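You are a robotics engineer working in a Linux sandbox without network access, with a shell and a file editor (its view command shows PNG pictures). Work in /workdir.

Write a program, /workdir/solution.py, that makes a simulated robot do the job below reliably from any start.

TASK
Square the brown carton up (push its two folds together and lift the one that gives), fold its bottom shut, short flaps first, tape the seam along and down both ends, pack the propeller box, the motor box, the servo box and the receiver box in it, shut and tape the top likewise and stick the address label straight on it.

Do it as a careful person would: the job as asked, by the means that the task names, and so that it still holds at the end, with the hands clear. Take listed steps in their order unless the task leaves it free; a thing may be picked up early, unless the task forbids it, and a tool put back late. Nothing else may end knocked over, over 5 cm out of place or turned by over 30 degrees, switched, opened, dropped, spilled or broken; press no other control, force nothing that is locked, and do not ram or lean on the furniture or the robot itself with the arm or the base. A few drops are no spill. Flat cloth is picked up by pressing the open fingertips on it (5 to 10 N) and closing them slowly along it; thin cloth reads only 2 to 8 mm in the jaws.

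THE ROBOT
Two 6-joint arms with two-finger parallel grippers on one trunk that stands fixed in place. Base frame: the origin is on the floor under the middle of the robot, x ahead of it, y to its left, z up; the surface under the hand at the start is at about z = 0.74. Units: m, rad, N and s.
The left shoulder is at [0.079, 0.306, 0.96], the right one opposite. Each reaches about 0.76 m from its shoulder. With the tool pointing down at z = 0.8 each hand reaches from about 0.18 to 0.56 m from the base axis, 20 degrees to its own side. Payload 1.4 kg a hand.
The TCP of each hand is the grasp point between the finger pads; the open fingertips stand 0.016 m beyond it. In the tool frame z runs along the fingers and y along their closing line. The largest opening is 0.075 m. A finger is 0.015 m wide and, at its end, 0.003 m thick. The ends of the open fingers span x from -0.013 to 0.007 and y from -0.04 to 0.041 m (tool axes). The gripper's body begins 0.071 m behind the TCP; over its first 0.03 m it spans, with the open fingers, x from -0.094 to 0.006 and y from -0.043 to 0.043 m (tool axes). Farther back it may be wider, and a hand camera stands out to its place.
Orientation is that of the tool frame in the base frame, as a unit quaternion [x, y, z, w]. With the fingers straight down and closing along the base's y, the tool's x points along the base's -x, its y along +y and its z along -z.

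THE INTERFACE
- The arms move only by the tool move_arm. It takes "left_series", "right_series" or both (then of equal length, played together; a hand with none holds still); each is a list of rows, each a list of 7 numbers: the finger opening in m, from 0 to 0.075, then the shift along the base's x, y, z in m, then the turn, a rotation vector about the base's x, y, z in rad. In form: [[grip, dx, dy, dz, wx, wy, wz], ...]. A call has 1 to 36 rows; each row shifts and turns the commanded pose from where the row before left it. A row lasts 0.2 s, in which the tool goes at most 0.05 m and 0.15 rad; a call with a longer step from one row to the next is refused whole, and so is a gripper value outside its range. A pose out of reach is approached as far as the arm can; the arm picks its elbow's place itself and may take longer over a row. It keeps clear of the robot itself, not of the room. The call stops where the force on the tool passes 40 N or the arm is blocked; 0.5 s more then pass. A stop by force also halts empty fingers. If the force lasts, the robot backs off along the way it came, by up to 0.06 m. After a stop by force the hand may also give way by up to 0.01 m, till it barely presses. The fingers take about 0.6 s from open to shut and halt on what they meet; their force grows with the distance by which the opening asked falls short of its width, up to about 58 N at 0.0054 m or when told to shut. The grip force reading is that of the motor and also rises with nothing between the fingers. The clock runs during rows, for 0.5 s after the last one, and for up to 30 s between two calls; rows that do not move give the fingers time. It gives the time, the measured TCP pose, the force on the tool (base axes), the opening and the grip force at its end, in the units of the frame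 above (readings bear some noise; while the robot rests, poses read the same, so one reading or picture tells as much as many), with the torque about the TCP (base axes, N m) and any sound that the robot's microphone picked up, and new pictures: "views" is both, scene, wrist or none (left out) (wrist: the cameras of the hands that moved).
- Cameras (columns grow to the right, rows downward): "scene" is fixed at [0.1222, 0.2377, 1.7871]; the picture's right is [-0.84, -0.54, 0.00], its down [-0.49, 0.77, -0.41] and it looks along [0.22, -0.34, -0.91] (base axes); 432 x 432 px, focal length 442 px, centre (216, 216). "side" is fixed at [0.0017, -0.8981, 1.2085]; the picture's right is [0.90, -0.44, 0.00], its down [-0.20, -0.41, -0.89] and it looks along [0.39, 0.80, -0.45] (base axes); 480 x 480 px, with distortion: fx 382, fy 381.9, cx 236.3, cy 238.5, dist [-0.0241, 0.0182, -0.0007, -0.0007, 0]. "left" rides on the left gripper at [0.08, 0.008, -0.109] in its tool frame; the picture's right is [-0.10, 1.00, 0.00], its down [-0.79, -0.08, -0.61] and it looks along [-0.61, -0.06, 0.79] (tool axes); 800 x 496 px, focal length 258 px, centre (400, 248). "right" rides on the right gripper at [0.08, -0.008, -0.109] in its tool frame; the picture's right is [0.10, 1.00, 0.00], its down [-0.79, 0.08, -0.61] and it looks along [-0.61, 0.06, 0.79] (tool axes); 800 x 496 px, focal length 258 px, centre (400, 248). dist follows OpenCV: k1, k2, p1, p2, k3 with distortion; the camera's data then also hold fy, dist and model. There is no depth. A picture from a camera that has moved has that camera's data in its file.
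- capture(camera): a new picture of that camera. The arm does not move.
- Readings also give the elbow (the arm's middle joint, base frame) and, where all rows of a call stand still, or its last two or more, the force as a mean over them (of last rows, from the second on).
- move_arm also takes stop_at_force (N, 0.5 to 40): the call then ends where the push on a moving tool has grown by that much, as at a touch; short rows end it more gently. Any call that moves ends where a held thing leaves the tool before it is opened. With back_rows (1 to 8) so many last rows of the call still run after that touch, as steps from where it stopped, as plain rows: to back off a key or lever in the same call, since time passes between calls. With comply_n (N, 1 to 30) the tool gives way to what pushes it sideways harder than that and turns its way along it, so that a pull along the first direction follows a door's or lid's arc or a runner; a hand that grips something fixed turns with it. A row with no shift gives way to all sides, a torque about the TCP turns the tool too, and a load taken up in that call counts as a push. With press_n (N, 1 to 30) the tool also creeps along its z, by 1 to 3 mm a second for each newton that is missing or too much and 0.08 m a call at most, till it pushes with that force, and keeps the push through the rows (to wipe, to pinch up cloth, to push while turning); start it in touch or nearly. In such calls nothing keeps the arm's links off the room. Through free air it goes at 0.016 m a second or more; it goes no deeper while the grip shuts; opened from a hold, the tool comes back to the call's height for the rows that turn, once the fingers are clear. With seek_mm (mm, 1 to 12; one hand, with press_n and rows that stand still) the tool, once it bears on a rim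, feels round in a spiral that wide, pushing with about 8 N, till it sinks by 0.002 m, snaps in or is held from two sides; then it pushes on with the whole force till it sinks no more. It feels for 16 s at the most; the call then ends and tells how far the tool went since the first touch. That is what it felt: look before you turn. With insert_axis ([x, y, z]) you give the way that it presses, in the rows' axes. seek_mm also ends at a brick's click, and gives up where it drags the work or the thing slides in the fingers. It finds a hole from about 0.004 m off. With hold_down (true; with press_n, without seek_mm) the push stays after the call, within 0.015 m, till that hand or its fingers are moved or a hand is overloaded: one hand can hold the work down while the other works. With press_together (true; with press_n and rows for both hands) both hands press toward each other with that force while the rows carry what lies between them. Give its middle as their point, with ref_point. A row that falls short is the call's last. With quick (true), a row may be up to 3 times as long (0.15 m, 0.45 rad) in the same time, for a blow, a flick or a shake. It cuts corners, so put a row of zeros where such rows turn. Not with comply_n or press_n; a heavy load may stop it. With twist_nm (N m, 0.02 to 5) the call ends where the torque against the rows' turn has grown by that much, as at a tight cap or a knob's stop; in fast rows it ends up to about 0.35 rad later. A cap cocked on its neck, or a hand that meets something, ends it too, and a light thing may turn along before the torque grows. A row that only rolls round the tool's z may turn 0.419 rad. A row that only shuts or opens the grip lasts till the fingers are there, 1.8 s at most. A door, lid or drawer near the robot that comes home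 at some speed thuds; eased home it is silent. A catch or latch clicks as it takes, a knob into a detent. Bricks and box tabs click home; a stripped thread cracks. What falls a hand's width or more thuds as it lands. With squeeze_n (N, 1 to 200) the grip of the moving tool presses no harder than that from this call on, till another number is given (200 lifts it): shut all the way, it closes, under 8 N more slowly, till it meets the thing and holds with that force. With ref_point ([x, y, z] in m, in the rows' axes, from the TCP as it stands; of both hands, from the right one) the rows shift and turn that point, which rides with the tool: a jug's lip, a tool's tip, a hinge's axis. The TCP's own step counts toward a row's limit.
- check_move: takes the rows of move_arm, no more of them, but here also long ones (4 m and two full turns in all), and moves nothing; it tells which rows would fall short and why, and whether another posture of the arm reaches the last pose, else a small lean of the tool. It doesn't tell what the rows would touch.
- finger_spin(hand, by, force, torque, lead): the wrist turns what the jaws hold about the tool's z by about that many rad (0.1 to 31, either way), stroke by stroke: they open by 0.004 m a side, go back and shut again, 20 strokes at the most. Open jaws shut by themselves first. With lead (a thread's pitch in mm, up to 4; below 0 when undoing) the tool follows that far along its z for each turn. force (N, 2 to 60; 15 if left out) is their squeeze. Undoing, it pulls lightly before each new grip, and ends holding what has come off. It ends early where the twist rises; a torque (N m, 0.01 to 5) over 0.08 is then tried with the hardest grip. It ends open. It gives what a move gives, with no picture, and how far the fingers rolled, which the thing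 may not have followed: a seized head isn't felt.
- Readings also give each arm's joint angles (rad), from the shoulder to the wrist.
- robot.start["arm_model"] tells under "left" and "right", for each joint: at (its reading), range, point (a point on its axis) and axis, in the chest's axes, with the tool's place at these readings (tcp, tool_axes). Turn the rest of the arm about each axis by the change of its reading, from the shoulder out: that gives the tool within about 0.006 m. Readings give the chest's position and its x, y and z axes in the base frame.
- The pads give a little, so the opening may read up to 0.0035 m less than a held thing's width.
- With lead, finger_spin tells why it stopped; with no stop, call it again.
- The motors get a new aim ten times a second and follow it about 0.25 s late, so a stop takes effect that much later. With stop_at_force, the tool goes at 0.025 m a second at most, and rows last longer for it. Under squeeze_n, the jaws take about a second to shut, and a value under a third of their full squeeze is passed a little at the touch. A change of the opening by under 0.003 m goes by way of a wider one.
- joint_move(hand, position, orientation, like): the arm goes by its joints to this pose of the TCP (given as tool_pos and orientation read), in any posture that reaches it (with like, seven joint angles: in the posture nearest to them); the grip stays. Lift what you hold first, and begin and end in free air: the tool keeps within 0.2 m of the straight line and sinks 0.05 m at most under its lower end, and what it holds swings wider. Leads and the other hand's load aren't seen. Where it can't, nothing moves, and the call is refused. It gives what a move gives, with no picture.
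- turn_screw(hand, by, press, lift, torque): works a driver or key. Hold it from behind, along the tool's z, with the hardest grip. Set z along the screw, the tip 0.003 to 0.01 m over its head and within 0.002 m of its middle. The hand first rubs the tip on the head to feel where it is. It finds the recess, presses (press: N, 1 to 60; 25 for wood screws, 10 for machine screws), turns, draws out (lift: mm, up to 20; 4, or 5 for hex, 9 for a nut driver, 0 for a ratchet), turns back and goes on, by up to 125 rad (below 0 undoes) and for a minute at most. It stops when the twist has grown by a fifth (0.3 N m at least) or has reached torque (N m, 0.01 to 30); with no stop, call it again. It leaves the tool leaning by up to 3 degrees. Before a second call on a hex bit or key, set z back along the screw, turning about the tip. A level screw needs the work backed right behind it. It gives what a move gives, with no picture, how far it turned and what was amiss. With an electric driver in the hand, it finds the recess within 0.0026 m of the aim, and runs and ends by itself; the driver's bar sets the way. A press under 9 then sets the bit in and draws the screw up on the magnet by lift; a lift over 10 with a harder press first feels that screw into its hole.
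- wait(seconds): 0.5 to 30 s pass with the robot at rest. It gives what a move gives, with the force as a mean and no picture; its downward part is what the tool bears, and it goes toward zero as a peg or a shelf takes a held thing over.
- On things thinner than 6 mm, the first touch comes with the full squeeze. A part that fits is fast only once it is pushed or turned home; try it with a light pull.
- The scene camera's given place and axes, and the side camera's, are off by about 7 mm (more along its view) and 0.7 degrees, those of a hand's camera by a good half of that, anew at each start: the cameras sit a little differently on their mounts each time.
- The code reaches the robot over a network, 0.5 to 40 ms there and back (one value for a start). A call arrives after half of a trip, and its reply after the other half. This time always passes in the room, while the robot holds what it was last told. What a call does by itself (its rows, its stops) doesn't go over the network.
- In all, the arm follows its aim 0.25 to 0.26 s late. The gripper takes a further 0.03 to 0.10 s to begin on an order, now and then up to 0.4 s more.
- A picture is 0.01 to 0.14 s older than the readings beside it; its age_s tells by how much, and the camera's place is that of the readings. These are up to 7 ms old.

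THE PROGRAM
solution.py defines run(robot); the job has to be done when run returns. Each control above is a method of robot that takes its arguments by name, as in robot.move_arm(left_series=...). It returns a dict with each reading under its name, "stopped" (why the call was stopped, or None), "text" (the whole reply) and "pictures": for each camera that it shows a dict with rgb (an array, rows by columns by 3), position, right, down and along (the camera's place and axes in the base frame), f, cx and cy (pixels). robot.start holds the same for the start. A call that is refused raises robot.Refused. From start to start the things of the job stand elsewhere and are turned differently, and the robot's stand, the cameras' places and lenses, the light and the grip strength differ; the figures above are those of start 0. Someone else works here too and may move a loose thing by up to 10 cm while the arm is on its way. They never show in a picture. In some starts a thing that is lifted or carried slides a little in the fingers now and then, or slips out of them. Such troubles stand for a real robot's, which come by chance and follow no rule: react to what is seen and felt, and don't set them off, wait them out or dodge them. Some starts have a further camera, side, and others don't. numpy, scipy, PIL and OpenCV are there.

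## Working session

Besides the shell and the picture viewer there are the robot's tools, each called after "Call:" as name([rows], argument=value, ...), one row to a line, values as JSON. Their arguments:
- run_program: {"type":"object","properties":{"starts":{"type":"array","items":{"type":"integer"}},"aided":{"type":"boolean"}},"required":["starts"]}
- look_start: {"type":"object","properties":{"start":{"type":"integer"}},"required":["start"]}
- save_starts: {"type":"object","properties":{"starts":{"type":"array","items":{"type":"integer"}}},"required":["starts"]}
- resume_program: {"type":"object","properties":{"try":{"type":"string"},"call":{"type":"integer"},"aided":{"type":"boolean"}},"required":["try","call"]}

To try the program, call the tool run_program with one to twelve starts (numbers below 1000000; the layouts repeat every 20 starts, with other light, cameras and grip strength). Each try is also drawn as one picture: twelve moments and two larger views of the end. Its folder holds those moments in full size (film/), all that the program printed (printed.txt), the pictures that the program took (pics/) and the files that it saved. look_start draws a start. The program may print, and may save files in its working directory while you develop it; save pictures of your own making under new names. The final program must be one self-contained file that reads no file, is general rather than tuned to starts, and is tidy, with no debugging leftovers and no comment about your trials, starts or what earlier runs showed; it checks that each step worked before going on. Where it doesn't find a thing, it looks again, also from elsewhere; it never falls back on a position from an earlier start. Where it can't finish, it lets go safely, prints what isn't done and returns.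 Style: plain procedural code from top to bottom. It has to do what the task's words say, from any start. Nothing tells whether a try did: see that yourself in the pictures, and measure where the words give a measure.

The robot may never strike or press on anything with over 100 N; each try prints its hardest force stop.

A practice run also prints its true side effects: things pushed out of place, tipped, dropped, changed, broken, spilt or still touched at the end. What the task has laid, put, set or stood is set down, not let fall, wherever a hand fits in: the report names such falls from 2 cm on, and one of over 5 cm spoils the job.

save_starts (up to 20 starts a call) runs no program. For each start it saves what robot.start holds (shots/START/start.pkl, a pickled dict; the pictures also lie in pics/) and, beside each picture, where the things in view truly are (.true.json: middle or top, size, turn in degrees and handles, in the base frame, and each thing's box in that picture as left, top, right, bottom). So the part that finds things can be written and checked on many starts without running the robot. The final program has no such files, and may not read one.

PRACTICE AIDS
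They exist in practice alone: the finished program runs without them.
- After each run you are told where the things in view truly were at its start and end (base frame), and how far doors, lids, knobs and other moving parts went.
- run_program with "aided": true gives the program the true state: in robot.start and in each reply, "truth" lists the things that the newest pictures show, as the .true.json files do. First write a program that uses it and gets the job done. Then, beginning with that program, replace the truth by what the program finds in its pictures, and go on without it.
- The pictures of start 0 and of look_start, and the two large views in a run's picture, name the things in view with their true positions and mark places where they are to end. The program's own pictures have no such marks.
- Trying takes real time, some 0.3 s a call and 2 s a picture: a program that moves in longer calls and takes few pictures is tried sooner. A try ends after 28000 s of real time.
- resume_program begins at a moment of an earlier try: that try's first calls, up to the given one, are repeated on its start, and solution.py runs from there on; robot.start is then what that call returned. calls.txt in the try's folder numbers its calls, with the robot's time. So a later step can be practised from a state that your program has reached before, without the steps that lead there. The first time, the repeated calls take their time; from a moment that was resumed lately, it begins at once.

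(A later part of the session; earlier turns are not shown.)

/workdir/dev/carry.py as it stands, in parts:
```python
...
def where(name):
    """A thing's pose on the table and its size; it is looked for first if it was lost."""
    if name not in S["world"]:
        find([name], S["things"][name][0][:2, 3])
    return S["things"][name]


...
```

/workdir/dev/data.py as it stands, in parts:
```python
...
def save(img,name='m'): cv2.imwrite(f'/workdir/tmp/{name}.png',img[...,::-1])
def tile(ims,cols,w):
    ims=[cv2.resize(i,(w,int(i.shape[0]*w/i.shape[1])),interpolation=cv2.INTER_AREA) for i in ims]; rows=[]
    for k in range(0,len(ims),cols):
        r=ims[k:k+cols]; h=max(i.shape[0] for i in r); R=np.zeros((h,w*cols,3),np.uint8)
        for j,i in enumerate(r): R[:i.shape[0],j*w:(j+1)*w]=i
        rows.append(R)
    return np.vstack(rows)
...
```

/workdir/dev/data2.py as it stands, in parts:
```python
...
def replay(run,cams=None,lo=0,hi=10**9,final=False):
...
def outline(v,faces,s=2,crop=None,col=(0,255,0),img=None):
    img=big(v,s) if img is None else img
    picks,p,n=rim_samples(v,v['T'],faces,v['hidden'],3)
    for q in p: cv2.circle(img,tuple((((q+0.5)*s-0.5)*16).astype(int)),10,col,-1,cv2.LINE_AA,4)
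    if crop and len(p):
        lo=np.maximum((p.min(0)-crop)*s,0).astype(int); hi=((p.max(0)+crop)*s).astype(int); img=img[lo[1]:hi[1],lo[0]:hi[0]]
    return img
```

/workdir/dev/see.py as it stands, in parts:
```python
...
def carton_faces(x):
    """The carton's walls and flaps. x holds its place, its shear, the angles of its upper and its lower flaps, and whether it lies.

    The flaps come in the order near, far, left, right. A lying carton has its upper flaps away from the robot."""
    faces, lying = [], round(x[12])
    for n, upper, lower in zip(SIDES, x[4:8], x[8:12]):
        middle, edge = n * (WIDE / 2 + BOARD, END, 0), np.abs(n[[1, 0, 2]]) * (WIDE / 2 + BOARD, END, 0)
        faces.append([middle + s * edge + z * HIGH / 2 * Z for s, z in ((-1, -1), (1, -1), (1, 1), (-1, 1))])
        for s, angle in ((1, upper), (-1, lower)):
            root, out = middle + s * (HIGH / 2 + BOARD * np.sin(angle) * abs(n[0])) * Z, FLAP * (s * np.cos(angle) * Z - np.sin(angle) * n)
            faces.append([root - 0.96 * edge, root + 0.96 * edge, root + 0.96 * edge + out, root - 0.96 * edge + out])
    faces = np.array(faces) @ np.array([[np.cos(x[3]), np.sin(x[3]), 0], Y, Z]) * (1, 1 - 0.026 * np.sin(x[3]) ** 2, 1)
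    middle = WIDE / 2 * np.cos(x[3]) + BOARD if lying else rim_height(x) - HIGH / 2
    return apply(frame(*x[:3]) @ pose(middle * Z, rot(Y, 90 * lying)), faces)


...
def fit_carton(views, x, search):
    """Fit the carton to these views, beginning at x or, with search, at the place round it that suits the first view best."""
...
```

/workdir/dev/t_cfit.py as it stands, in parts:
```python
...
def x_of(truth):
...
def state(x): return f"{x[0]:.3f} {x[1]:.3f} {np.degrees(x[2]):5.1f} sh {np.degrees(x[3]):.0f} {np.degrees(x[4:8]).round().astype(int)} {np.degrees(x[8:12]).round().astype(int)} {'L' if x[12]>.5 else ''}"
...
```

```bash
cd /workdir/dev; cat > t_cfit2.py <<'EOF'
from t_cfit import *
ims=[]; rng=np.random.default_rng(0)
for run,k in [(26,135),(29,145),(33,198),(34,214),(37,231),(47,150),(48,209),(49,224),(52,160),(55,274),(56,407),(58,444),(60,474),(62,548),(66,630)]:
    try: v=list(replay(run,('scene',),k,k))[0]
    except Exception as e: print(run,k,repr(e)); continue
    try: x=x_of(v['truth'])
    except Exception as e: print(run,k,repr(e)); continue
    g=x.copy(); g[:3]+=rng.normal(0,1,3)*[0.008,0.008,0.05]; free=np.abs(x[4:12]-np.pi/2)>0.08; g[4:12]=np.where(free,x[4:12]+rng.normal(0,0.1,8)*([1]*4+[0]*4),np.pi/2)
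    t0=time.time(); y,share,doubt=fit_carton([v],g,False)
    print(run,k,'\n true',state(x),'\n fit ',state(y),'%.2f'%share,doubt[:3],'%.1fs'%(time.time()-t0))
    ims.append(outline(v,carton_faces(y),3,25))
save(tile(ims,5,300))
EOF
python3 t_cfit2.py
```

```text
26 135 
 true 0.366 -0.127  -5.7 sh -2 [-1 -2 61 63] [0 0 0 0]  
 fit  0.368 -0.127  -6.0 sh 2 [ 0 -2 70 70] [0 0 0 0]  0.74 [0.0019 0.0015 0.0105] 0.3s
29 145 
 true 0.366 -0.127  -5.3 sh -2 [-1 -1 82 82] [0 0 0 0]  
 fit  0.368 -0.127  -5.6 sh 2 [ 0 -1 73 81] [0 0 0 0]  0.71 [0.0019 0.0015 0.0101] 0.3s
33 198 
 true 0.359 -0.134  18.0 sh 2 [89 90 90 92] [-2  0  0  0]  
 fit  0.358 -0.129  19.0 sh 2 [90 90 90 90] [-2  0  0  0]  0.67 [0.0013 0.002  0.0053] 0.2s
34 214 
 true 0.361 -0.133  17.9 sh 2 [90 90 90 92] [-3  3  0  0]  
 fit  0.364 -0.139  19.0 sh 2 [90 90 90 90] [-3  3  0  0]  0.78 [0.0014 0.0022 0.0057] 0.2s
37 231 
 true 0.359 -0.134  18.0 sh 2 [90 90 90 92] [-1  0  0  0]  
 fit  0.361 -0.139  19.0 sh 2 [90 90 90 90] [-1  0  0  0]  0.62 [0.0013 0.0017 0.0053] 0.2s
47 150 
 true 0.370 -0.149  31.0 sh 2 [53 53 92 90] [0 2 0 0]  
 fit  0.371 -0.149  31.8 sh 2 [56 56 90 90] [0 2 0 0]  0.59 [0.0014 0.0017 0.0062] 0.2s
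48 209 
 true 0.300 0.163  23.6 sh -2 [90 90 90 92] [0 1 0 0]  
 fit  0.302 0.159  22.9 sh -2 [90 90 90 90] [0 1 1 0]  0.62 [0.0012 0.0015 0.0051] 0.2s
49 224 
 true 0.375 -0.162  30.7 sh 2 [90 90 91  0] [0 0 0 0]  
 fit  0.380 -0.170  31.7 sh 2 [90 90 90 -6] [ 0 -3  0  0]  0.66 [0.0028 0.0043 0.0053] 0.3s
52 160 
 true 0.396 -0.137  30.3 sh 0 [ 5  5 63 62] [ 0 18  0  0]  
 fit  0.397 -0.136  29.6 sh 2 [10  4 65 63] [ 0 18  0  0]  0.62 [0.0014 0.0015 0.0074] 0.2s
55 274 
 true 0.348 -0.113  17.7 sh 2 [0 0 0 0] [90  0 90 90]  
 fit  0.343 -0.108  17.4 sh 2 [ 3 -2  5 -4] [90  0 90 90]  0.45 [0.0048 0.0086 0.0093] 0.2s
56 407 
 true 0.367 -0.154  25.3 sh 2 [ 0 -2  1  0] [ 0 90  0 90]  
 fit  0.369 -0.156  24.3 sh 2 [ 6  5 -1  8] [ 0 90  0 90]  0.51 [0.002  0.0035 0.0083] 0.2s
58 444 
 true 0.402 -0.131  36.8 sh 1 [18 45 88 86] [90 90  0 90]  
 fit  0.402 -0.131  36.5 sh 1 [18 46 90 90] [90 90  0 90]  0.73 [0.0014 0.0015 0.0071] 0.2s
60 474 
 true 0.364 -0.159  24.8 sh 2 [52 53 89 89] [ 0 90  0 90]  
 fit  0.357 -0.150  18.0 sh 2 [55 61 90 90] [ 0 90  0 90]  0.28 [0.0017 0.0027 0.0138] 0.2s
62 548 
 true 0.371 -0.177  23.9 sh 2 [90 90 90 90] [0 0 0 0]  
 fit  0.368 -0.160  28.2 sh 2 [90 90 90 90] [0 0 0 0]  0.15 [0.0085 0.0148 0.0121] 0.2s
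66 630 
 true 0.372 -0.177  23.8 sh 2 [90 90 90 90] [0 0 0 0]  
 fit  0.383 -0.220  23.7 sh 2 [90 90 90 90] [0 0 0 0]  0.31 [0.0016 0.0025 0.0094] 0.2s
```

View /workdir/tmp/m.png

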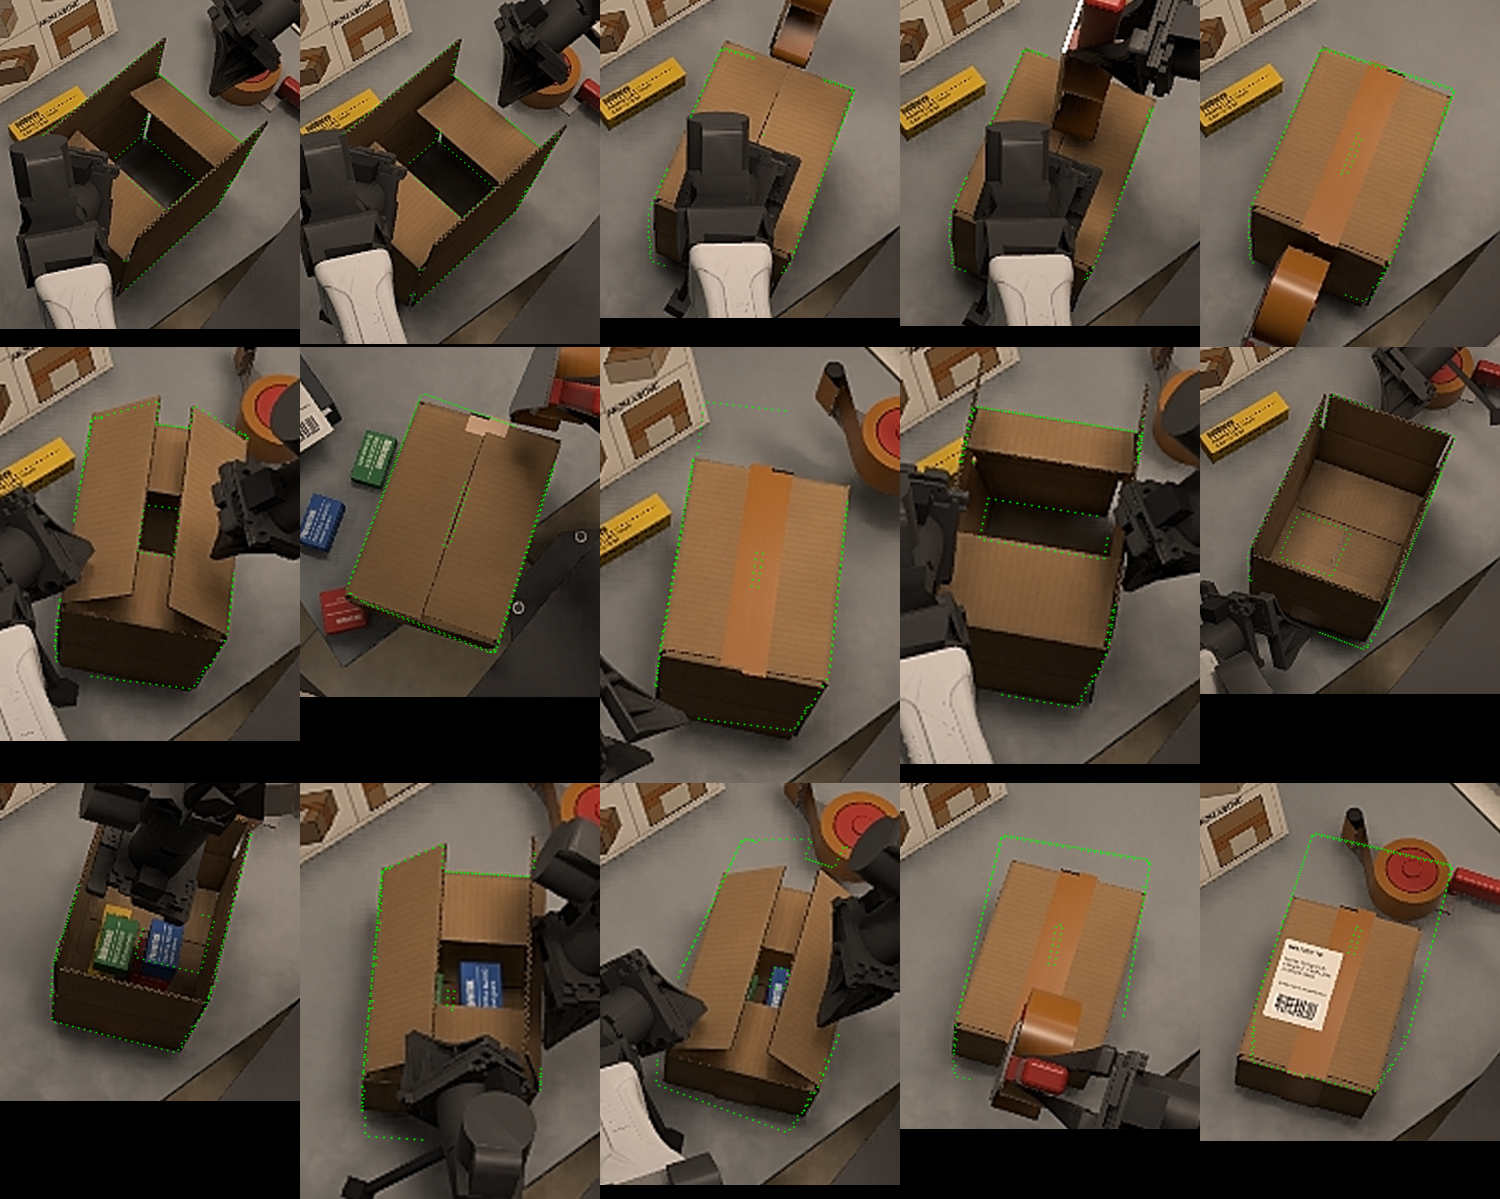

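```bash
cd /workdir/dev; python3 - <<'EOF'
s=open('see.py').read()
s=s.replace("""            root, out = middle + s * (HIGH / 2 + BOARD * np.sin(angle) * abs(n[0])) * Z, FLAP * (s * np.cos(angle) * Z - np.sin(angle) * n)
""","""            over = BOARD * np.sin(angle) ** 2 * abs(n[0])
            root, out = middle + s * (HIGH / 2 + over) * Z, (FLAP + over) * (s * np.cos(angle) * Z - np.sin(angle) * n)
""")
open('see.py','w').write(s)
EOF
python3 build.py dev
```

```text
2100 lines
```

Call:
run_program(starts=[2,5,6,18], aided=true)

```text
start 2: the program ran to its end; ended at 823 s after 466 calls; force stops 0; side effects: none; picture: runs/067_start2/film.png
truly, at the start (base frame, m): brown carton middle [0.401, -0.038, 0.742], turned -103.0 degrees; propeller box middle [0.577, -0.165, 0.757], turned -105.0 degrees; brown carton inside top [0.357, -0.029, 0.828], turned -103.0 degrees; motor box middle [0.305, 0.18, 0.76], turned 82.0 degrees; servo box middle [0.456, 0.267, 0.758], turned -66.0 degrees; receiver box middle [0.465, 0.155, 0.753], turned 115.0 degrees; address label middle [0.581, 0.193, 0.815], turned -103.0 degrees; brown carton back bottom flap middle [0.272, -0.184, 0.752], turned to 0.0 degrees (shut 90.0, open 0.0); brown carton back wall middle [0.364, -0.204, 0.752], turned to 178.0 degrees (shut 90.0, open 0.0); brown carton front bottom flap middle [0.309, -0.018, 0.742], turned to 0.0 degrees (shut 90.0, open 0.0); brown carton right bottom flap middle [0.268, -0.219, 0.745], turned to -0.0 degrees (shut 90.0, open 0.0); brown carton left bottom flap middle [0.321, 0.016, 0.749], turned to 0.0 degrees (shut 90.0, open 0.0); brown carton right wall middle [0.356, -0.239, 0.745], turned to 2.0 degrees (shut 90.0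, open 0.0); brown carton left wall middle [0.409, -0.004, 0.749], turned to 2.0 degrees (shut 90.0, open 0.0); brown carton back top flap middle [0.455, -0.225, 0.752], turned to 0.0 degrees (shut 90.0, open 0.0); brown carton front top flap middle [0.493, -0.059, 0.742], turned to 0.0 degrees (shut 90.0, open 0.0)
truly, at the end (base frame, m): brown carton middle [0.325, -0.235, 0.876], turned -54.0 degrees; propeller box middle [0.577, -0.165, 0.757], turned -105.0 degrees; brown carton inside top [0.395, -0.184, 0.921], turned -54.0 degrees; motor box middle [0.305, 0.18, 0.76], turned 82.0 degrees; servo box middle [0.456, 0.267, 0.758], turned -66.0 degrees; receiver box middle [0.232, -0.376, 0.753], turned 150.0 degrees; address label middle [0.581, 0.193, 0.815], turned -103.0 degrees; red tape gun middle [0.274, -0.541, 0.769], turned 0.0 degrees; brown carton front bottom flap middle [0.36, -0.209, 0.927], turned to 90.3 degrees (shut 90.0, open 0.0); brown carton right bottom flap middle [0.444, -0.249, 0.923], turned to 90.8 degrees (shut 90.0, open 0.0); brown carton right wall middle [0.468, -0.285, 0.876], turned to 87.9 degrees (shut 90.0, open 0.0); brown carton front top flap middle [0.325, -0.234, 0.783], turned to 0.4 degrees (shut 90.0, open 0.0); brown carton right top flap middle [0.468, -0.285, 0.787], turned to -0.0 degrees (shut 90.0, open 0.0); brown carton back bottom flap middle [0.434, -0.163, 0.927], turned to 90.3 degrees (shut 90.0, open 0.0); brown carton left bottom flap middle [0.349, -0.123, 0.922], turned to 91.8 degrees (shut 90.0, open 0.0); folded t-shirt middle [0.063, -0.777, 0.769], turned 169.0 degrees
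truly, parts that move: brown carton back bottom flap turns from 90 (shut) to 0 (open) degrees: 0 at the start, -1 to 90.3 on the way, 90.3 at the end; brown carton back wall turns from 90 (shut) to 0 (open) degrees: 178 at the start, 45 to 178 on the way, 92.1 at the end; brown carton front bottom flap turns from 90 (shut) to 0 (open) degrees: 0 at the start, -1.5 to 90.4 on the way, 90.3 at the end; brown carton right bottom flap turns from 90 (shut) to 0 (open) degrees: -0 at the start, -1.4 to 149.9 on the way, 90.8 at the end; brown carton left bottom flap turns from 90 (shut) to 0 (open) degrees: 0 at the start, -20.9 to 152.1 on the way, 91.8 at the end; brown carton right wall turns from 90 (shut) to 0 (open) degrees: 2 at the start, 2 to 135 on the way, 87.9 at the end; brown carton left wall turns from 90 (shut) to 0 (open) degrees: 2 at the start, 2 to 135 on the way, 87.9 at the end; brown carton back top flap turns from 90 (shut) to 0 (open) degrees: 0 at the start, -1.7 to 4.5 on the way, 0 at the end
call 107 trouble: the carton does not stay square @ square_up
call 341 trouble: the tape does not cover the seam and both ends @ tape_seam<tape
call 432 trouble: the tape does not cover the seam and both ends @ tape_seam<tape
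call 458 trouble: the right hand finds no free way @ travel<hover<clamp_and_carry
NOT DONE 5 tape the bottom
end: call 466 t 822.6 wall 768 yaw -54 tilt 90 BB=90 FB=90 LB=92 RB=91

start 5: the program ran to its end; ended at 62 s after 33 calls; force stops 0; side effects: none; picture: runs/067_start5/film.png
truly, at the start (base frame, m): brown carton middle [0.337, -0.112, 0.742], turned -91.0 degrees; propeller box middle [0.527, -0.215, 0.757], turned -105.0 degrees; brown carton inside top [0.292, -0.111, 0.828], turned -91.0 degrees; motor box middle [0.33, 0.063, 0.76], turned -108.0 degrees; servo box middle [0.4, 0.243, 0.758], turned -6.0 degrees; receiver box middle [0.415, 0.123, 0.753], turned 101.0 degrees; address label middle [0.551, 0.176, 0.815], turned -120.0 degrees; brown carton back wall middle [0.335, -0.281, 0.752], turned to 178.0 degrees (shut 90.0, open 0.0); brown carton back top flap middle [0.429, -0.282, 0.752], turned to 0.0 degrees (shut 90.0, open 0.0); brown carton back bottom flap middle [0.241, -0.281, 0.752], turned to 0.0 degrees (shut 90.0, open 0.0); brown carton right wall middle [0.335, -0.317, 0.745], turned to 2.0 degrees (shut 90.0, open 0.0); brown carton left wall middle [0.337, -0.076, 0.749], turned to 2.0 degrees (shut 90.0, open 0.0); brown carton front top flap middle [0.43, -0.113, 0.742], turned to 0.0 degrees (shut 90.0, open 0.0); brown carton front bottom flap middle [0.243, -0.111, 0.742], turned to 0.0 degrees (shut 90.0, open 0.0); brown carton right top flap middle [0.425, -0.317, 0.745], turned to -0.0 degrees (shut 90.0, open 0.0); brown carton right bottom flap middle [0.245, -0.316, 0.745], turned to -0.0 degrees (shut 90.0, open 0.0)
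truly, at the end (base frame, m): brown carton middle [0.337, -0.112, 0.742], turned -91.0 degrees; propeller box middle [0.527, -0.215, 0.757], turned -105.0 degrees; brown carton inside top [0.292, -0.111, 0.828], turned -91.0 degrees; motor box middle [0.33, 0.063, 0.76], turned -108.0 degrees; servo box middle [0.4, 0.243, 0.758], turned -6.0 degrees; receiver box middle [0.415, 0.123, 0.753], turned 101.0 degrees; address label middle [0.551, 0.176, 0.815], turned -120.0 degrees; brown carton back bottom flap middle [0.241, -0.281, 0.752], turned to 0.0 degrees (shut 90.0, open 0.0); brown carton right bottom flap middle [0.245, -0.316, 0.745], turned to -0.0 degrees (shut 90.0, open 0.0); brown carton back wall middle [0.335, -0.281, 0.752], turned to 178.0 degrees (shut 90.0, open 0.0); brown carton front bottom flap middle [0.243, -0.111, 0.742], turned to 0.0 degrees (shut 90.0, open 0.0); brown carton right wall middle [0.335, -0.317, 0.745], turned to 2.0 degrees (shut 90.0, open 0.0); brown carton left bottom flap middle [0.247, -0.076, 0.749], turned to 0.0 degrees (shut 90.0, open 0.0); brown carton left wall middle [0.337, -0.076, 0.749], turned to 2.0 degrees (shut 90.0, open 0.0); brown carton back top flap middle [0.429, -0.282, 0.752], turned to 0.0 degrees (shut 90.0, open 0.0); brown carton right top flap middle [0.425, -0.317, 0.745], turned to -0.0 degrees (shut 90.0, open 0.0)
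truly, parts that move: brown carton back wall turns from 90 (shut) to 0 (open) degrees: 178 at the start, 178 to 178 on the way, 178 at the end; brown carton back top flap turns from 90 (shut) to 0 (open) degrees: 0 at the start, 0 to 0 on the way, 0 at the end; brown carton back bottom flap turns from 90 (shut) to 0 (open) degrees: 0 at the start, 0 to 0 on the way, 0 at the end; brown carton right wall turns from 90 (shut) to 0 (open) degrees: 2 at the start, 2 to 2 on the way, 2 at the end; brown carton left wall turns from 90 (shut) to 0 (open) degrees: 2 at the start, 2 to 2 on the way, 2 at the end; brown carton front top flap turns from 90 (shut) to 0 (open) degrees: 0 at the start, 0 to 0 on the way, 0 at the end; brown carton front bottom flap turns from 90 (shut) to 0 (open) degrees: 0 at the start, 0 to 0 on the way, 0 at the end; brown carton right top flap turns from 90 (shut) to 0 (open) degrees: -0 at the start, -0 to -0 on the way, -0 at the end
call 31 trouble: an arm fell short @ survey<look_round
e 1977, in back_off
    park(hand)
    ~~~~^^^^^^
  File "solution.py", line 856, in park
    travel(hand, parking(hand))
    ~~~~~~^^^^^^^^^^^^^^^^^^^^^
  File "solution.py", line 841, in travel
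    path = way(hand, joints(hand, aimed(hand))[0], q, max(gap(hand), grip or 0)) if room > -0.05 else None
           ~~~^^^^^^^^^^^^^^^^^^^^^^^^^^^^^^^^^^^^^^^^^^^^^^^^^^^^^^^^^^^^^^^^^^
  File "solution.py", line 797, in way
    ends = [(p, distance(p, r)) for p, r in (balls(hand, q, opening) for q in (q0, q1))]
                ~~~~~~~~^^^^^^
  File "solution.py", line 784, in distance
    d = from_things(points)
  File "solution.py", line 768, in distance
    d = np.abs((points @ frames[:, :, :3].reshape(-1, 3).T).reshape(len(points), -1, 3) + frames[:, :, 3]) - halves
                         ~~~~~~^^^^^^^^^^
IndexError: too many indices for array: array is 1-dimensional, but 3 were indexed

start 6: the program ran to its end; ended at 287 s after 203 calls; force stops 5, the hardest at 46 N; side effects: none; picture: runs/067_start6/film.png
truly, at the start (base frame, m): brown carton middle [0.466, -0.095, 0.742], turned -99.0 degrees; propeller box middle [0.627, -0.215, 0.757], turned -105.0 degrees; brown carton inside top [0.422, -0.088, 0.828], turned -99.0 degrees; motor box middle [0.452, 0.133, 0.76], turned 12.0 degrees; servo box middle [0.387, 0.27, 0.758], turned -98.0 degrees; receiver box middle [0.49, 0.239, 0.753], turned 149.0 degrees; address label middle [0.643, 0.128, 0.815], turned -92.0 degrees; red tape gun middle [0.411, -0.451, 0.769], turned -25.0 degrees; brown carton right bottom flap middle [0.344, -0.283, 0.745], turned to -0.0 degrees (shut 90.0, open 0.0); brown carton left bottom flap middle [0.382, -0.046, 0.749], turned to 0.0 degrees (shut 90.0, open 0.0); brown carton back bottom flap middle [0.346, -0.248, 0.752], turned to 0.0 degrees (shut 90.0, open 0.0); brown carton right wall middle [0.433, -0.297, 0.745], turned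 to 2.0 degrees (shut 90.0, open 0.0); brown carton front bottom flap middle [0.373, -0.08, 0.742], turned to 0.0 degrees (shut 90.0, open 0.0); brown carton left wall middle [0.471, -0.06, 0.749], turned to 2.0 degrees (shut 90.0, open 0.0); brown carton back wall middle [0.439, -0.262, 0.752], turned to 178.0 degrees (shut 90.0, open 0.0); label feeder middle [0.669, 0.127, 0.777], turned -92.0 degrees
truly, at the end (base frame, m): brown carton middle [0.466, -0.095, 0.742], turned -99.0 degrees; propeller box middle [0.627, -0.215, 0.757], turned -105.0 degrees; brown carton inside top [0.422, -0.088, 0.828], turned -99.0 degrees; motor box middle [0.452, 0.133, 0.76], turned 12.0 degrees; servo box middle [0.387, 0.27, 0.758], turned -98.0 degrees; receiver box middle [0.49, 0.239, 0.753], turned 149.0 degrees; address label middle [0.643, 0.127, 0.815], turned -92.0 degrees; red tape gun middle [0.325, -0.563, 0.769], turned 10.0 degrees; brown carton right bottom flap middle [0.344, -0.283, 0.745], turned to -0.0 degrees (shut 90.0, open 0.0); brown carton right wall middle [0.433, -0.297, 0.745], turned to 2.0 degrees (shut 90.0, open 0.0); brown carton back bottom flap middle [0.346, -0.248, 0.752], turned to 0.0 degrees (shut 90.0, open 0.0); brown carton back wall middle [0.439, -0.262, 0.752], turned to 178.0 degrees (shut 90.0, open 0.0); brown carton right top flap middle [0.522, -0.311, 0.745], turned to -0.0 degrees (shut 90.0, open 0.0); brown carton back top flap middle [0.531, -0.277, 0.752], turned to 0.0 degrees (shut 90.0, open 0.0); folded t-shirt middle [0.113, -0.827, 0.769], turned 169.0 degrees; folded t-shirt middle [0.122, -0.832, 0.749], turned 166.0 degrees
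truly, parts that move: brown carton right bottom flap turns from 90 (shut) to 0 (open) degrees: -0 at the start, -0 to -0 on the way, -0 at the end; brown carton left bottom flap turns from 90 (shut) to 0 (open) degrees: 0 at the start, 0 to 0 on the way, 0 at the end; brown carton back bottom flap turns from 90 (shut) to 0 (open) degrees: 0 at the start, 0 to 0 on the way, 0 at the end; brown carton right wall turns from 90 (shut) to 0 (open) degrees: 2 at the start, 2 to 2 on the way, 2 at the end; brown carton front bottom flap turns from 90 (shut) to 0 (open) degrees: 0 at the start, 0 to 0 on the way, 0 at the end; brown carton left wall turns from 90 (shut) to 0 (open) degrees: 2 at the start, 2 to 2 on the way, 2 at the end; brown carton back wall turns from 90 (shut) to 0 (open) degrees: 178 at the start, 178 to 178 on the way, 178 at the end; brown carton back top flap turns from 90 (shut) to 0 (open) degrees: 0 at the start, 0 to 0 on the way, 0 at the end
call 86 trouble: stopped in row 2 (left hand): the force on the tool passed its limit at 45 N (the readings @ lower<meet_folds<open_up
call 114 trouble: stopped in row 4 (left hand): the force on the tool passed its limit at 45 N (the readings @ lower<meet_folds<open_up
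call 142 trouble: stopped in row 4 (left hand): the force on the tool passed its limit at 44 N (the readings @ lower<meet_folds<open_up
call 168 trouble: stopped in row 4 (left hand): the force on the tool passed its limit at 46 N (the readings @ lower<meet_folds<open_up
call 195 trouble: stopped in row 3 (left hand): the force on the tool passed its limit at 44 N (the readings @ lower<meet_folds<open_up
NOT DONE 1 square the carton up
end: call 203 t 286.5 wall 259 mid 0.453 -0.178 0.007 yaw -99 tilt 0

start 18: the program ran to its end; ended at 58 s after 31 calls; force stops 0; side effects: none; picture: runs/067_start18/film.png
truly, at the start (base frame, m): brown carton middle [0.31, -0.116, 0.742], turned -85.0 degrees; propeller box middle [0.51, -0.138, 0.757], turned -84.0 degrees; brown carton inside top [0.265, -0.12, 0.828], turned -85.0 degrees; motor box middle [0.274, 0.072, 0.76], turned 132.0 degrees; servo box middle [0.419, 0.217, 0.758], turned -99.0 degrees; receiver box middle [0.382, 0.086, 0.753], turned -18.0 degrees; address label middle [0.535, 0.111, 0.815], turned -130.0 degrees; brown carton back wall middle [0.325, -0.286, 0.752], turned to 178.0 degrees (shut 90.0, open 0.0); brown carton left wall middle [0.306, -0.081, 0.749], turned to 2.0 degrees (shut 90.0, open 0.0); brown carton front bottom flap middle [0.216, -0.125, 0.742], turned to 0.0 degrees (shut 90.0, open 0.0); brown carton left bottom flap middle [0.217, -0.089, 0.749], turned to 0.0 degrees (shut 90.0, open 0.0); brown carton back bottom flap middle [0.231, -0.294, 0.752], turned to 0.0 degrees (shut 90.0, open 0.0); brown carton front top flap middle [0.403, -0.108, 0.742], turned to 0.0 degrees (shut 90.0, open 0.0); brown carton left top flap middle [0.396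, -0.073, 0.749], turned to 0.0 degrees (shut 90.0, open 0.0); brown carton back top flap middle [0.418, -0.277, 0.752], turned to 0.0 degrees (shut 90.0, open 0.0); red tape gun middle [0.337, -0.476, 0.769], turned 3.0 degrees
truly, at the end (base frame, m): brown carton middle [0.31, -0.116, 0.742], turned -85.0 degrees; propeller box middle [0.51, -0.138, 0.757], turned -84.0 degrees; brown carton inside top [0.265, -0.12, 0.828], turned -85.0 degrees; motor box middle [0.274, 0.072, 0.76], turned 132.0 degrees; servo box middle [0.419, 0.217, 0.758], turned -99.0 degrees; receiver box middle [0.382, 0.086, 0.753], turned -18.0 degrees; address label middle [0.535, 0.111, 0.815], turned -130.0 degrees; brown carton back bottom flap middle [0.231, -0.294, 0.752], turned to 0.0 degrees (shut 90.0, open 0.0); brown carton front bottom flap middle [0.216, -0.125, 0.742], turned to 0.0 degrees (shut 90.0, open 0.0); brown carton back wall middle [0.325, -0.286, 0.752], turned to 178.0 degrees (shut 90.0, open 0.0); brown carton left bottom flap middle [0.217, -0.089, 0.749], turned to 0.0 degrees (shut 90.0, open 0.0); brown carton left wall middle [0.306, -0.081, 0.749], turned to 2.0 degrees (shut 90.0, open 0.0); brown carton back top flap middle [0.418, -0.277, 0.752], turned to 0.0 degrees (shut 90.0, open 0.0); brown carton front top flap middle [0.403, -0.108, 0.742], turned to 0.0 degrees (shut 90.0, open 0.0); brown carton left top flap middle [0.396, -0.073, 0.749], turned to 0.0 degrees (shut 90.0, open 0.0); red tape gun middle [0.337, -0.476, 0.769], turned 3.0 degrees
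truly, parts that move: brown carton back wall turns from 90 (shut) to 0 (open) degrees: 178 at the start, 178 to 178 on the way, 178 at the end; brown carton left wall turns from 90 (shut) to 0 (open) degrees: 2 at the start, 2 to 2 on the way, 2 at the end; brown carton front bottom flap turns from 90 (shut) to 0 (open) degrees: 0 at the start, 0 to 0 on the way, 0 at the end; brown carton left bottom flap turns from 90 (shut) to 0 (open) degrees: 0 at the start, 0 to 0 on the way, 0 at the end; brown carton back bottom flap turns from 90 (shut) to 0 (open) degrees: 0 at the start, 0 to 0 on the way, 0 at the end; brown carton front top flap turns from 90 (shut) to 0 (open) degrees: 0 at the start, 0 to 0 on the way, 0 at the end; brown carton left top flap turns from 90 (shut) to 0 (open) degrees: 0 at the start, 0 to 0 on the way, 0 at the end; brown carton back top flap turns from 90 (shut) to 0 (open) degrees: 0 at the start, 0 to 0 on the way, 0 at the end
call 29 trouble: an arm fell short @ survey<look_round
e 1977, in back_off
    park(hand)
    ~~~~^^^^^^
  File "solution.py", line 856, in park
    travel(hand, parking(hand))
    ~~~~~~^^^^^^^^^^^^^^^^^^^^^
  File "solution.py", line 841, in travel
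    path = way(hand, joints(hand, aimed(hand))[0], q, max(gap(hand), grip or 0)) if room > -0.05 else None
           ~~~^^^^^^^^^^^^^^^^^^^^^^^^^^^^^^^^^^^^^^^^^^^^^^^^^^^^^^^^^^^^^^^^^^
  File "solution.py", line 797, in way
    ends = [(p, distance(p, r)) for p, r in (balls(hand, q, opening) for q in (q0, q1))]
                ~~~~~~~~^^^^^^
  File "solution.py", line 784, in distance
    d = from_things(points)
  File "solution.py", line 768, in distance
    d = np.abs((points @ frames[:, :, :3].reshape(-1, 3).T).reshape(len(points), -1, 3) + frames[:, :, 3]) - halves
                         ~~~~~~^^^^^^^^^^
IndexError: too many indices for array: array is 1-dimensional, but 3 were indexed
```

```bash
cd /workdir; cat > dev/G <<'EOF'
#!/bin/bash
# G RUN_startK [from [to]] : summary lines, or everything between two calls
f=$(ls -d /workdir/runs/*$1 | tail -1)/log.txt
if [ -z "$2" ]; then awk '/^#/{n=substr($1,2)} /^==|^  > |Trouble|STOP|!|backing/ && !/> (roll|carry|room|bare)/{print (substr($0,1,1)=="#"?"":n) $0}' $f | cut -c1-210
else awk -v a=$2 -v b=${3:-99999} '/^#/{n=substr($1,2)+0} n>=a&&n<=b' $f | grep -v " pic " | cut -c1-210; fi
EOF
chmod +x dev/G; dev/G 067_start2; dev/G 067_start5 28; dev/G 067_start18 26
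```

```text
1== MARK 0 find the things: call 1 t=1 wall 1 cpu 1
38  > survey [ 0.382 -0.122 -0.217] [0.239 0.829 1.252 1.874 2.21  1.928 1.246 1.392 2.723 1.036 1.325 1.248 1.517 1.629 1.362 1.009 1.105] 0.0001
42  > spot gun [ 0.344 -0.464 -0.054] 1.14 0.91 [0.001 0.001 0.005] | err [ 4. -3.] -0 z 0.029 age 0
46  > spot propeller box [ 0.581 -0.165  1.313] 1.14 0.97 [0.001 0.001 0.007] | err [ 4. -0.] 0 z 0.017 age 0
50  > spot motor box [ 0.308  0.177 -0.143] 1.10 0.97 [0.001 0.001 0.011] | err [ 3. -3.] -0 z 0.020 age 0
50  > spot servo box [ 0.462  0.266 -1.122] 1.06 0.90 [0.001 0.001 0.019] | err [ 6. -1.] 2 z 0.018 age 0
50  > spot receiver box [ 0.469  0.151 -1.113] 1.08 0.95 [0.002 0.001 0.018] | err [ 4. -4.] 1 z 0.013 age 0
50  > spot label [ 0.582  0.193 -0.217] 1.09 0.93 [0.001 0.001 0.015] | err [ 1. -0.] 1 z 0.075 age 0
51== MARK 1 square the carton up: call 51 t=94 wall 110 cpu 31
51  > move receiver box right (180, -10, -16) [ 0.24  -0.38   2.618] (0, -10, 8)
56  > spot receiver box [ 0.472  0.15  -1.136] 0.65 0.91 [0.002 0.002 0.008] | err [ 7. -5.] -0 z 0.013 age 0
60  > shut receiver box 0.0455
69  > spot receiver box [ 0.23  -0.38   2.624] 0.65 0.85 [0.002 0.002 0.007] | err [-2. -4.] 0 z 0.013 age 0
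81  > table [-0.003 -0.001]
89  > sunk -0.0009
105  > carton 0.373 -0.180 yaw -12.2 sh 15 up [-1  0  3  0] lo [0 0 2 0] L share 0.83 | TRUE mid 0.372 -0.179 0.086 yaw -102 tilt 0 LW=75
105Trouble: the carton does not stay square
105  > TROUBLE the carton does not stay square @ require<square_up<attempt
107  > show trouble mid 0.372 -0.179 0.086 yaw -102 tilt 0 
120  > carton 0.373 -0.182 yaw -11.7 sh 14 up [-3 -2  0  2] lo [-1 -1  1  1] L share 0.85 | TRUE mid 0.372 -0.179 0.086 yaw -102 tilt 0 LW=75
120  > move gun right (180, 0, 0) [ 0.26 -0.54 -0.  ] (180, 0, 0)
125  > spot gun [ 0.339 -0.47  -0.065] 0.71 0.75 [0.002 0.002 0.005] | err [-0. -3.] 1 z 0.029 age 0
129  > shut gun 0.0218
139  > spot gun [ 0.261 -0.54   0.003] 0.52 0.71 [0.002 0.002 0.005] | err [-4. -2.] 1 z 0.029 age 0
150  > table [-0.002 -0.009]
156  > sunk 0.0068
172  > carton 0.371 -0.180 yaw -11.8 sh 7 up [-3 -2  1  2] lo [-1 -2  1  2] L share 0.81 | TRUE mid 0.370 -0.177 0.088 yaw -102 tilt 0 LW=82
173== MARK 2 stand it up: call 173 t=279 wall 264 cpu 50
198  > carton 0.373 -0.153 yaw 5.8 sh -2 up [ 4 -2  0  2] lo [-1 -2  1  1]  share 0.55 | TRUE mid 0.374 -0.149 0.136 yaw -85 tilt 90 BT=2 LW=87
205  > carton 0.377 -0.152 yaw 5.7 sh -3 up [1 0 3 1] lo [-1 -2  1  1]  share 0.69 | TRUE mid 0.374 -0.149 0.136 yaw -85 tilt 90 LW=87
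217  > pinched [0.003 0.003]
233  > carton 0.376 -0.158 yaw 31.7 sh -2 up [ 1 -1 -6  3] lo [-1 -1  2  2]  share 0.61 | TRUE mid 0.373 -0.154 0.136 yaw -59 tilt 90 LB=-6 LW=88
234== MARK 3 fold the bottom's short flaps: call 234 t=378 wall 351 cpu 62
251  > carton 0.375 -0.155 yaw 30.3 sh -2 up [-3  1 88 88] lo [-2 -1  2 -2]  share 0.65 | TRUE mid 0.372 -0.156 0.136 yaw -60 tilt 90 FB=-2 LB=92 LW=88 RB=91
252== MARK 4 fold the bottom's long flaps: call 252 t=423 wall 384 cpu 66
262  > show both mid 0.374 -0.153 0.136 yaw -58 tilt 90 BB=90 BT=4 FB=90 FT=-3 LB=92 LW=88 RB=91
271  > carton 0.375 -0.155 yaw 32.6 sh -2 up [54 53 89 85] lo [ 0  1  2 -1]  share 0.69 | TRUE mid 0.373 -0.153 0.136 yaw -58 tilt 90 BB=53 FB=53 LB=92 LW=88 RB=91
272== MARK 5 tape the bottom: call 272 t=478 wall 429 cpu 70
275  > spot gun [ 0.266 -0.543 -0.004] 0.70 0.70 [0.002 0.002 0.005] | err [ 1. -5.] 1 z 0.029 age 0
278  > shut gun 0.022
#288 t=512 roll<tape_on R e=23,-30,-6 a=16 F=6,-9,-4 g=21.9  !['rip']
290  > show tape starts mid 0.372 -0.154 0.136 yaw -58 tilt 90 BB=90 FB=90 LB=92 LW=88 RB=91
#291 t=513 roll<tape_on R e=24,-29,-9 a=16 F=5,-7,-7 g=22.0  !['rip']
#292 t=515 roll<tape_on R e=22,-28,-4 a=13 F=5,-6,-4 g=22.0  !['rip']
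#293 t=516 roll<tape_on R e=22,-25,-3 a=12 F=3,-6,-2 g=22.0  !['rip']
#296 t=520 roll<tape_on R e=5,-1,14 a=3 F=2,-2,7 g=21.9  !['rip']
#297 t=523 roll<tape_on R e=9,-3,23 a=6 F=2,-1,8 g=21.9  !['rip']
#298 t=524 roll<tape_on R e=11,-1,26 a=7 F=0,-1,4 g=21.9  !['rip']
#301 t=534 roll<tape_off R e=5,-1,20 a=5 F=0,-2,6 g=21.9  !['rip, rip, rip']
#302 t=538 roll<tape_off R e=3,-12,-4 a=8 F=0,-2,3 g=22.0  !['rip, rip']
#307 t=548 roll<tape_off R e=3,-8,-1 a=7 F=1,-3,3 g=22.0  !['rip']
#308 t=549 roll<tape_off R e=3,-7,-0 a=5 F=2,-4,2 g=22.0  !['rip']
#311 t=553 roll<tape_off R e=-7,24,-5 a=16 F=-5,7,-2 g=21.9  !['rip']
#313 t=556 roll<tape_off R e=-7,23,-2 a=12 F=-8,8,1 g=21.9  !['rip']
315  > show tape down mid 0.376 -0.162 0.136 yaw -56 tilt 90 BB=90 FB=90 LB=92 LW=88 RB=91
#320 t=569 roll<tape_off R e=-1,-0,-9 a=1 F=-1,-0,-6 g=21.9  !['snap']
339  > carton 0.384 -0.169 yaw 34.2 sh -2 up [90 90 90 90] lo [ 0  0  2 -2]  share 0.77 | TRUE mid 0.383 -0.168 0.136 yaw -56 tilt 90 BB=90 FB=90 LB=92 LW=88 RB=91
339  > taped [0. 0. 1.] 1.0
339  > taped [-0.563  0.827  0.   ] 0.25
339Trouble: the tape does not cover the seam and both ends
339  > TROUBLE the tape does not cover the seam and both ends @ require<tape_seam<tape<attempt
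341  > show trouble yaw -56 tilt 90 BB=90 FB=90 LB=92 RB=91
354  > carton 0.383 -0.169 yaw 34.5 sh -2 up [90 90 90 90] lo [ 1 -1  2 -2]  share 0.72 | TRUE mid 0.383 -0.168 0.136 yaw -56 tilt 90 BB=90 FB=90 LB=92 LW=88 RB=91
361  > carton 0.383 -0.169 yaw 34.4 sh -2 up [90 90 90 90] lo [ 1 -1  2 -2]  share 0.71 | TRUE mid 0.383 -0.168 0.136 yaw -56 tilt 90 BB=90 FB=90 LB=92 LW=88 RB=91
361  > taped [0. 0. 1.] 1.0
361  > taped [-0.565  0.825  0.   ] 0.1875
364  > spot gun [ 0.271 -0.544 -0.007] 0.72 0.75 [0.002 0.002 0.005] | err [ 1. -5.] 1 z 0.029 age 0
368  > shut gun 0.0218
#380 t=676 roll<tape_on R e=25,-32,-4 a=18 F=8,-10,-4 g=21.8  !['rip']
382  > show tape starts mid 0.388 -0.175 0.136 yaw -56 tilt 90 BB=90 FB=90 LB=92 LW=88 RB=91
#383 t=678 roll<tape_on R e=25,-31,-7 a=18 F=5,-7,-6 g=21.8  !['rip']
#384 t=680 roll<tape_on R e=23,-29,-0 a=16 F=7,-8,-2 g=21.8  !['rip']
#385 t=680 roll<tape_on R e=21,-28,0 a=15 F=4,-6,-2 g=21.8  !['rip']
#388 t=685 roll<tape_on R e=3,-1,14 a=3 F=2,-1,5 g=21.7  !['rip']
#389 t=687 roll<tape_on R e=7,-3,22 a=6 F=2,-1,5 g=21.7  !['rip']
#390 t=689 roll<tape_on R e=9,-2,25 a=7 F=2,-1,6 g=21.7  !['rip']
#393 t=698 roll<tape_off R e=5,-0,22 a=5 F=1,-1,6 g=21.7  !['rip, rip']
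#394 t=703 roll<tape_off R e=1,-9,-2 a=7 F=0,-3,1 g=21.7  !['rip, rip']
#400 t=714 roll<tape_off R e=1,-9,-2 a=7 F=-0,-3,3 g=21.7  !['rip']
#401 t=715 roll<tape_off R e=-1,-3,-5 a=1 F=-0,-1,-4 g=21.7  !['rip']
#403 t=718 roll<tape_off R e=-6,20,-3 a=13 F=-4,4,-3 g=21.7  !['rip']
407  > show tape down mid 0.392 -0.181 0.136 yaw -54 tilt 90 BB=90 FB=90 LB=92 LW=88 RB=91
#412 t=734 roll<tape_off R e=-2,-2,-7 a=2 F=0,-1,-6 g=21.7  !['snap']
430  > carton 0.399 -0.187 yaw 36.0 sh -2 up [90 90 90 90] lo [ 0  0  2 -2]  share 0.76 | TRUE mid 0.397 -0.186 0.136 yaw -54 tilt 90 BB=90 FB=90 LB=92 LW=88 RB=91
430  > taped [0. 0. 1.] 1.0
430  > taped [-0.588  0.809  0.   ] 0.125
430Trouble: the tape does not cover the seam and both ends
430  > TROUBLE the tape does not cover the seam and both ends @ require<tape_seam<tape<attempt
432  > show trouble yaw -54 tilt 90 BB=90 FB=90 LB=92 RB=91
445  > carton 0.399 -0.187 yaw 36.1 sh -2 up [90 90 90 90] lo [-1  0  1 -1]  share 0.67 | TRUE mid 0.397 -0.186 0.136 yaw -54 tilt 90 BB=90 FB=90 LB=92 LW=88 RB=91
452  > carton 0.399 -0.187 yaw 36.1 sh -2 up [90 90 90 90] lo [-1  0  1 -1]  share 0.67 | TRUE mid 0.397 -0.186 0.136 yaw -54 tilt 90 BB=90 FB=90 LB=92 LW=88 RB=91
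452  > taped [0. 0. 1.] 1.0
452  > taped [-0.59   0.808  0.   ] 0.1875
456Trouble: the right hand finds no free way
456  > TROUBLE the right hand finds no free way @ require<travel<hover<clamp_and_carry<to_work_spot<tape
458  > show trouble mid 0.397 -0.186 0.136 yaw -54 tilt 90 BB=90 FB=90 LB=92 LW=88
466  > show end yaw -54 tilt 90 BB=90 FB=90 LB=92 RB=91
#29 t=59 survey<look_round R e=15,7,-43 a=33 F=0,1,1 g=75.1  !["row 8 (row 8: the arm would meet the robot's body; short by 0.007 m and 0.087 rad)"]
Trouble: an arm fell short
  > TROUBLE an arm fell short @ play<survey<look_round<attempt
  > show trouble mid 0.336 -0.197 0.007 yaw -91 tilt 0 LW=2
#32 t=60 back_off<<module> L e=-0,0,-0 a=0 F=0,1,-1 g=74.9 
#33 t=62 back_off<<module> L e=0,2,-1 a=1 F=-1,-2,-1 g=74.9 
Traceback (most recent call last):
  File "solution.py", line 1988, in attempt
    step()
    ~~~~^^
  File "solution.py", line 1882, in look_round
    S["first"] = place = survey()
                         ~~~~~~^^
  File "solution.py", line 710, in survey
    play({hand: sweep(hand, joints(hand, aimed(hand))[0], q)})
    ~~~~^^^^^^^^^^^^^^^^^^^^^^^^^^^^^^^^^^^^^^^^^^^^^^^^^^^^^^
  File "solution.py", line 298, in play
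    raise Trouble(r["stopped"] or "an arm fell short")
<run_path>.Trouble: an arm fell short

During handling of the above exception, another exception occurred:

Traceback (most recent call last):
  File "solution.py", line 2095, in run
    if not attempt(step,tries):
           ~~~~~~~^^^^^^^^^^^^
  File "solution.py", line 1993, in attempt
    back_off()
    ~~~~~~~~^^
  File "solution.py", line 1977, in back_off
    park(hand)
    ~~~~^^^^^^
  File "solution.py", line 856, in park
    travel(hand, parking(hand))
    ~~~~~~^^^^^^^^^^^^^^^^^^^^^
  File "solution.py", line 841, in travel
    path = way(hand, joints(hand, aimed(hand))[0], q, max(gap(hand), grip or 0)) if room > -0.05 else None
           ~~~^^^^^^^^^^^^^^^^^^^^^^^^^^^^^^^^^^^^^^^^^^^^^^^^^^^^^^^^^^^^^^^^^^
  File "solution.py", line 797, in way
    ends = [(p, distance(p, r)) for p, r in (balls(hand, q, opening) for q in (q0, q1))]
                ~~~~~~~~^^^^^^
  File "solution.py", line 784, in distance
    d = from_things(points)
  File "solution.py", line 768, in distance
    d = np.abs((points @ frames[:, :, :3].reshape(-1, 3).T).reshape(len(points), -1, 3) + frames[:, :, 3]) - halves
                         ~~~~~~^^^^^^^^^^
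IndexError: too many indices for array: array is 1-dimensional, but 3 were indexed

#27 t=56 survey<look_round R e=24,-13,26 a=15 F=-0,0,1 g=75.0  !["row 3 (row 3: the arm would meet the robot's body; short by 0.021 m and 0.122 rad)"]
Trouble: an arm fell short
  > TROUBLE an arm fell short @ play<survey<look_round<attempt
  > show trouble mid 0.318 -0.201 0.007 yaw -85 tilt 0 LW=2
#30 t=57 back_off<<module> L e=0,-0,-0 a=0 F=-1,-0,-0 g=75.0 
#31 t=58 back_off<<module> L e=2,1,-1 a=1 F=-2,-2,-2 g=75.0 
Traceback (most recent call last):
  File "solution.py", line 1988, in attempt
    step()
    ~~~~^^
  File "solution.py", line 1882, in look_round
    S["first"] = place = survey()
                         ~~~~~~^^
  File "solution.py", line 710, in survey
    play({hand: sweep(hand, joints(hand, aimed(hand))[0], q)})
    ~~~~^^^^^^^^^^^^^^^^^^^^^^^^^^^^^^^^^^^^^^^^^^^^^^^^^^^^^^
  File "solution.py", line 298, in play
    raise Trouble(r["stopped"] or "an arm fell short")
<run_path>.Trouble: an arm fell short

During handling of the above exception, another exception occurred:

Traceback (most recent call last):
  File "solution.py", line 2095, in run
    if not attempt(step,tries):
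           ~~~~~~~^^^^^^^^^^^^
  File "solution.py", line 1993, in attempt
    back_off()
    ~~~~~~~~^^
  File "solution.py", line 1977, in back_off
    park(hand)
    ~~~~^^^^^^
  File "solution.py", line 856, in park
    travel(hand, parking(hand))
    ~~~~~~^^^^^^^^^^^^^^^^^^^^^
  File "solution.py", line 841, in travel
    path = way(hand, joints(hand, aimed(hand))[0], q, max(gap(hand), grip or 0)) if room > -0.05 else None
           ~~~^^^^^^^^^^^^^^^^^^^^^^^^^^^^^^^^^^^^^^^^^^^^^^^^^^^^^^^^^^^^^^^^^^
  File "solution.py", line 797, in way
    ends = [(p, distance(p, r)) for p, r in (balls(hand, q, opening) for q in (q0, q1))]
                ~~~~~~~~^^^^^^
  File "solution.py", line 784, in distance
    d = from_things(points)
  File "solution.py", line 768, in distance
    d = np.abs((points @ frames[:, :, :3].reshape(-1, 3).T).reshape(len(points), -1, 3) + frames[:, :, 3]) - halves
                         ~~~~~~^^^^^^^^^^
IndexError: too many indices for array: array is 1-dimensional, but 3 were indexed
```

```bash
cd /workdir; sed -i 's/^run=.*/run=sorted(glob.glob(f"\/workdir\/runs\/*{sys.argv[1]}"))[-1] if "start" in sys.argv[1] else sorted(glob.glob(f"\/workdir\/runs\/{int(sys.argv[1]):03d}_*"))[0] if sys.argv[1].isdigit() else sorted(glob.glob("\/workdir\/runs\/*"))[-1]/' dev/mont.py; grep " pic " runs/067_start2/log.txt | awk '{printf "%s%s ", $1,substr($3,1,2)}'; python3 dev/mont.py 067_start2 3 520 335 336 339 290 315 341
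```

```text
#3sc #5le #7le #9le #11le #13le #15le #17le #19le #22ri #24ri #26ri #28ri #30ri #32ri #34ri #36ri #38sc #40ri #42sc #44ri #46sc #48le #50sc #56ri #69ri #76sc #101le #102ri #105sc #106sc #107si #116le #117ri #120sc #125ri #139ri #147sc #168le #169ri #172sc #181sc #194le #195ri #198sc #201le #202ri #205sc #213sc #229le #230ri #233sc #241sc #247le #248ri #251sc #259sc #261sc #262si #267le #268ri #271sc #275ri #282sc #289sc #290si #314sc #315si #335le #336ri #339sc #340sc #341si #350le #351ri #354sc #357le #358ri #361sc #364ri #372sc #381sc #382si #406sc #407si #426le #427ri #430sc #431sc #432si #441le #442ri #445sc #448le #449ri #452sc #457sc #458si #465sc #466si (1560, 1040)
```

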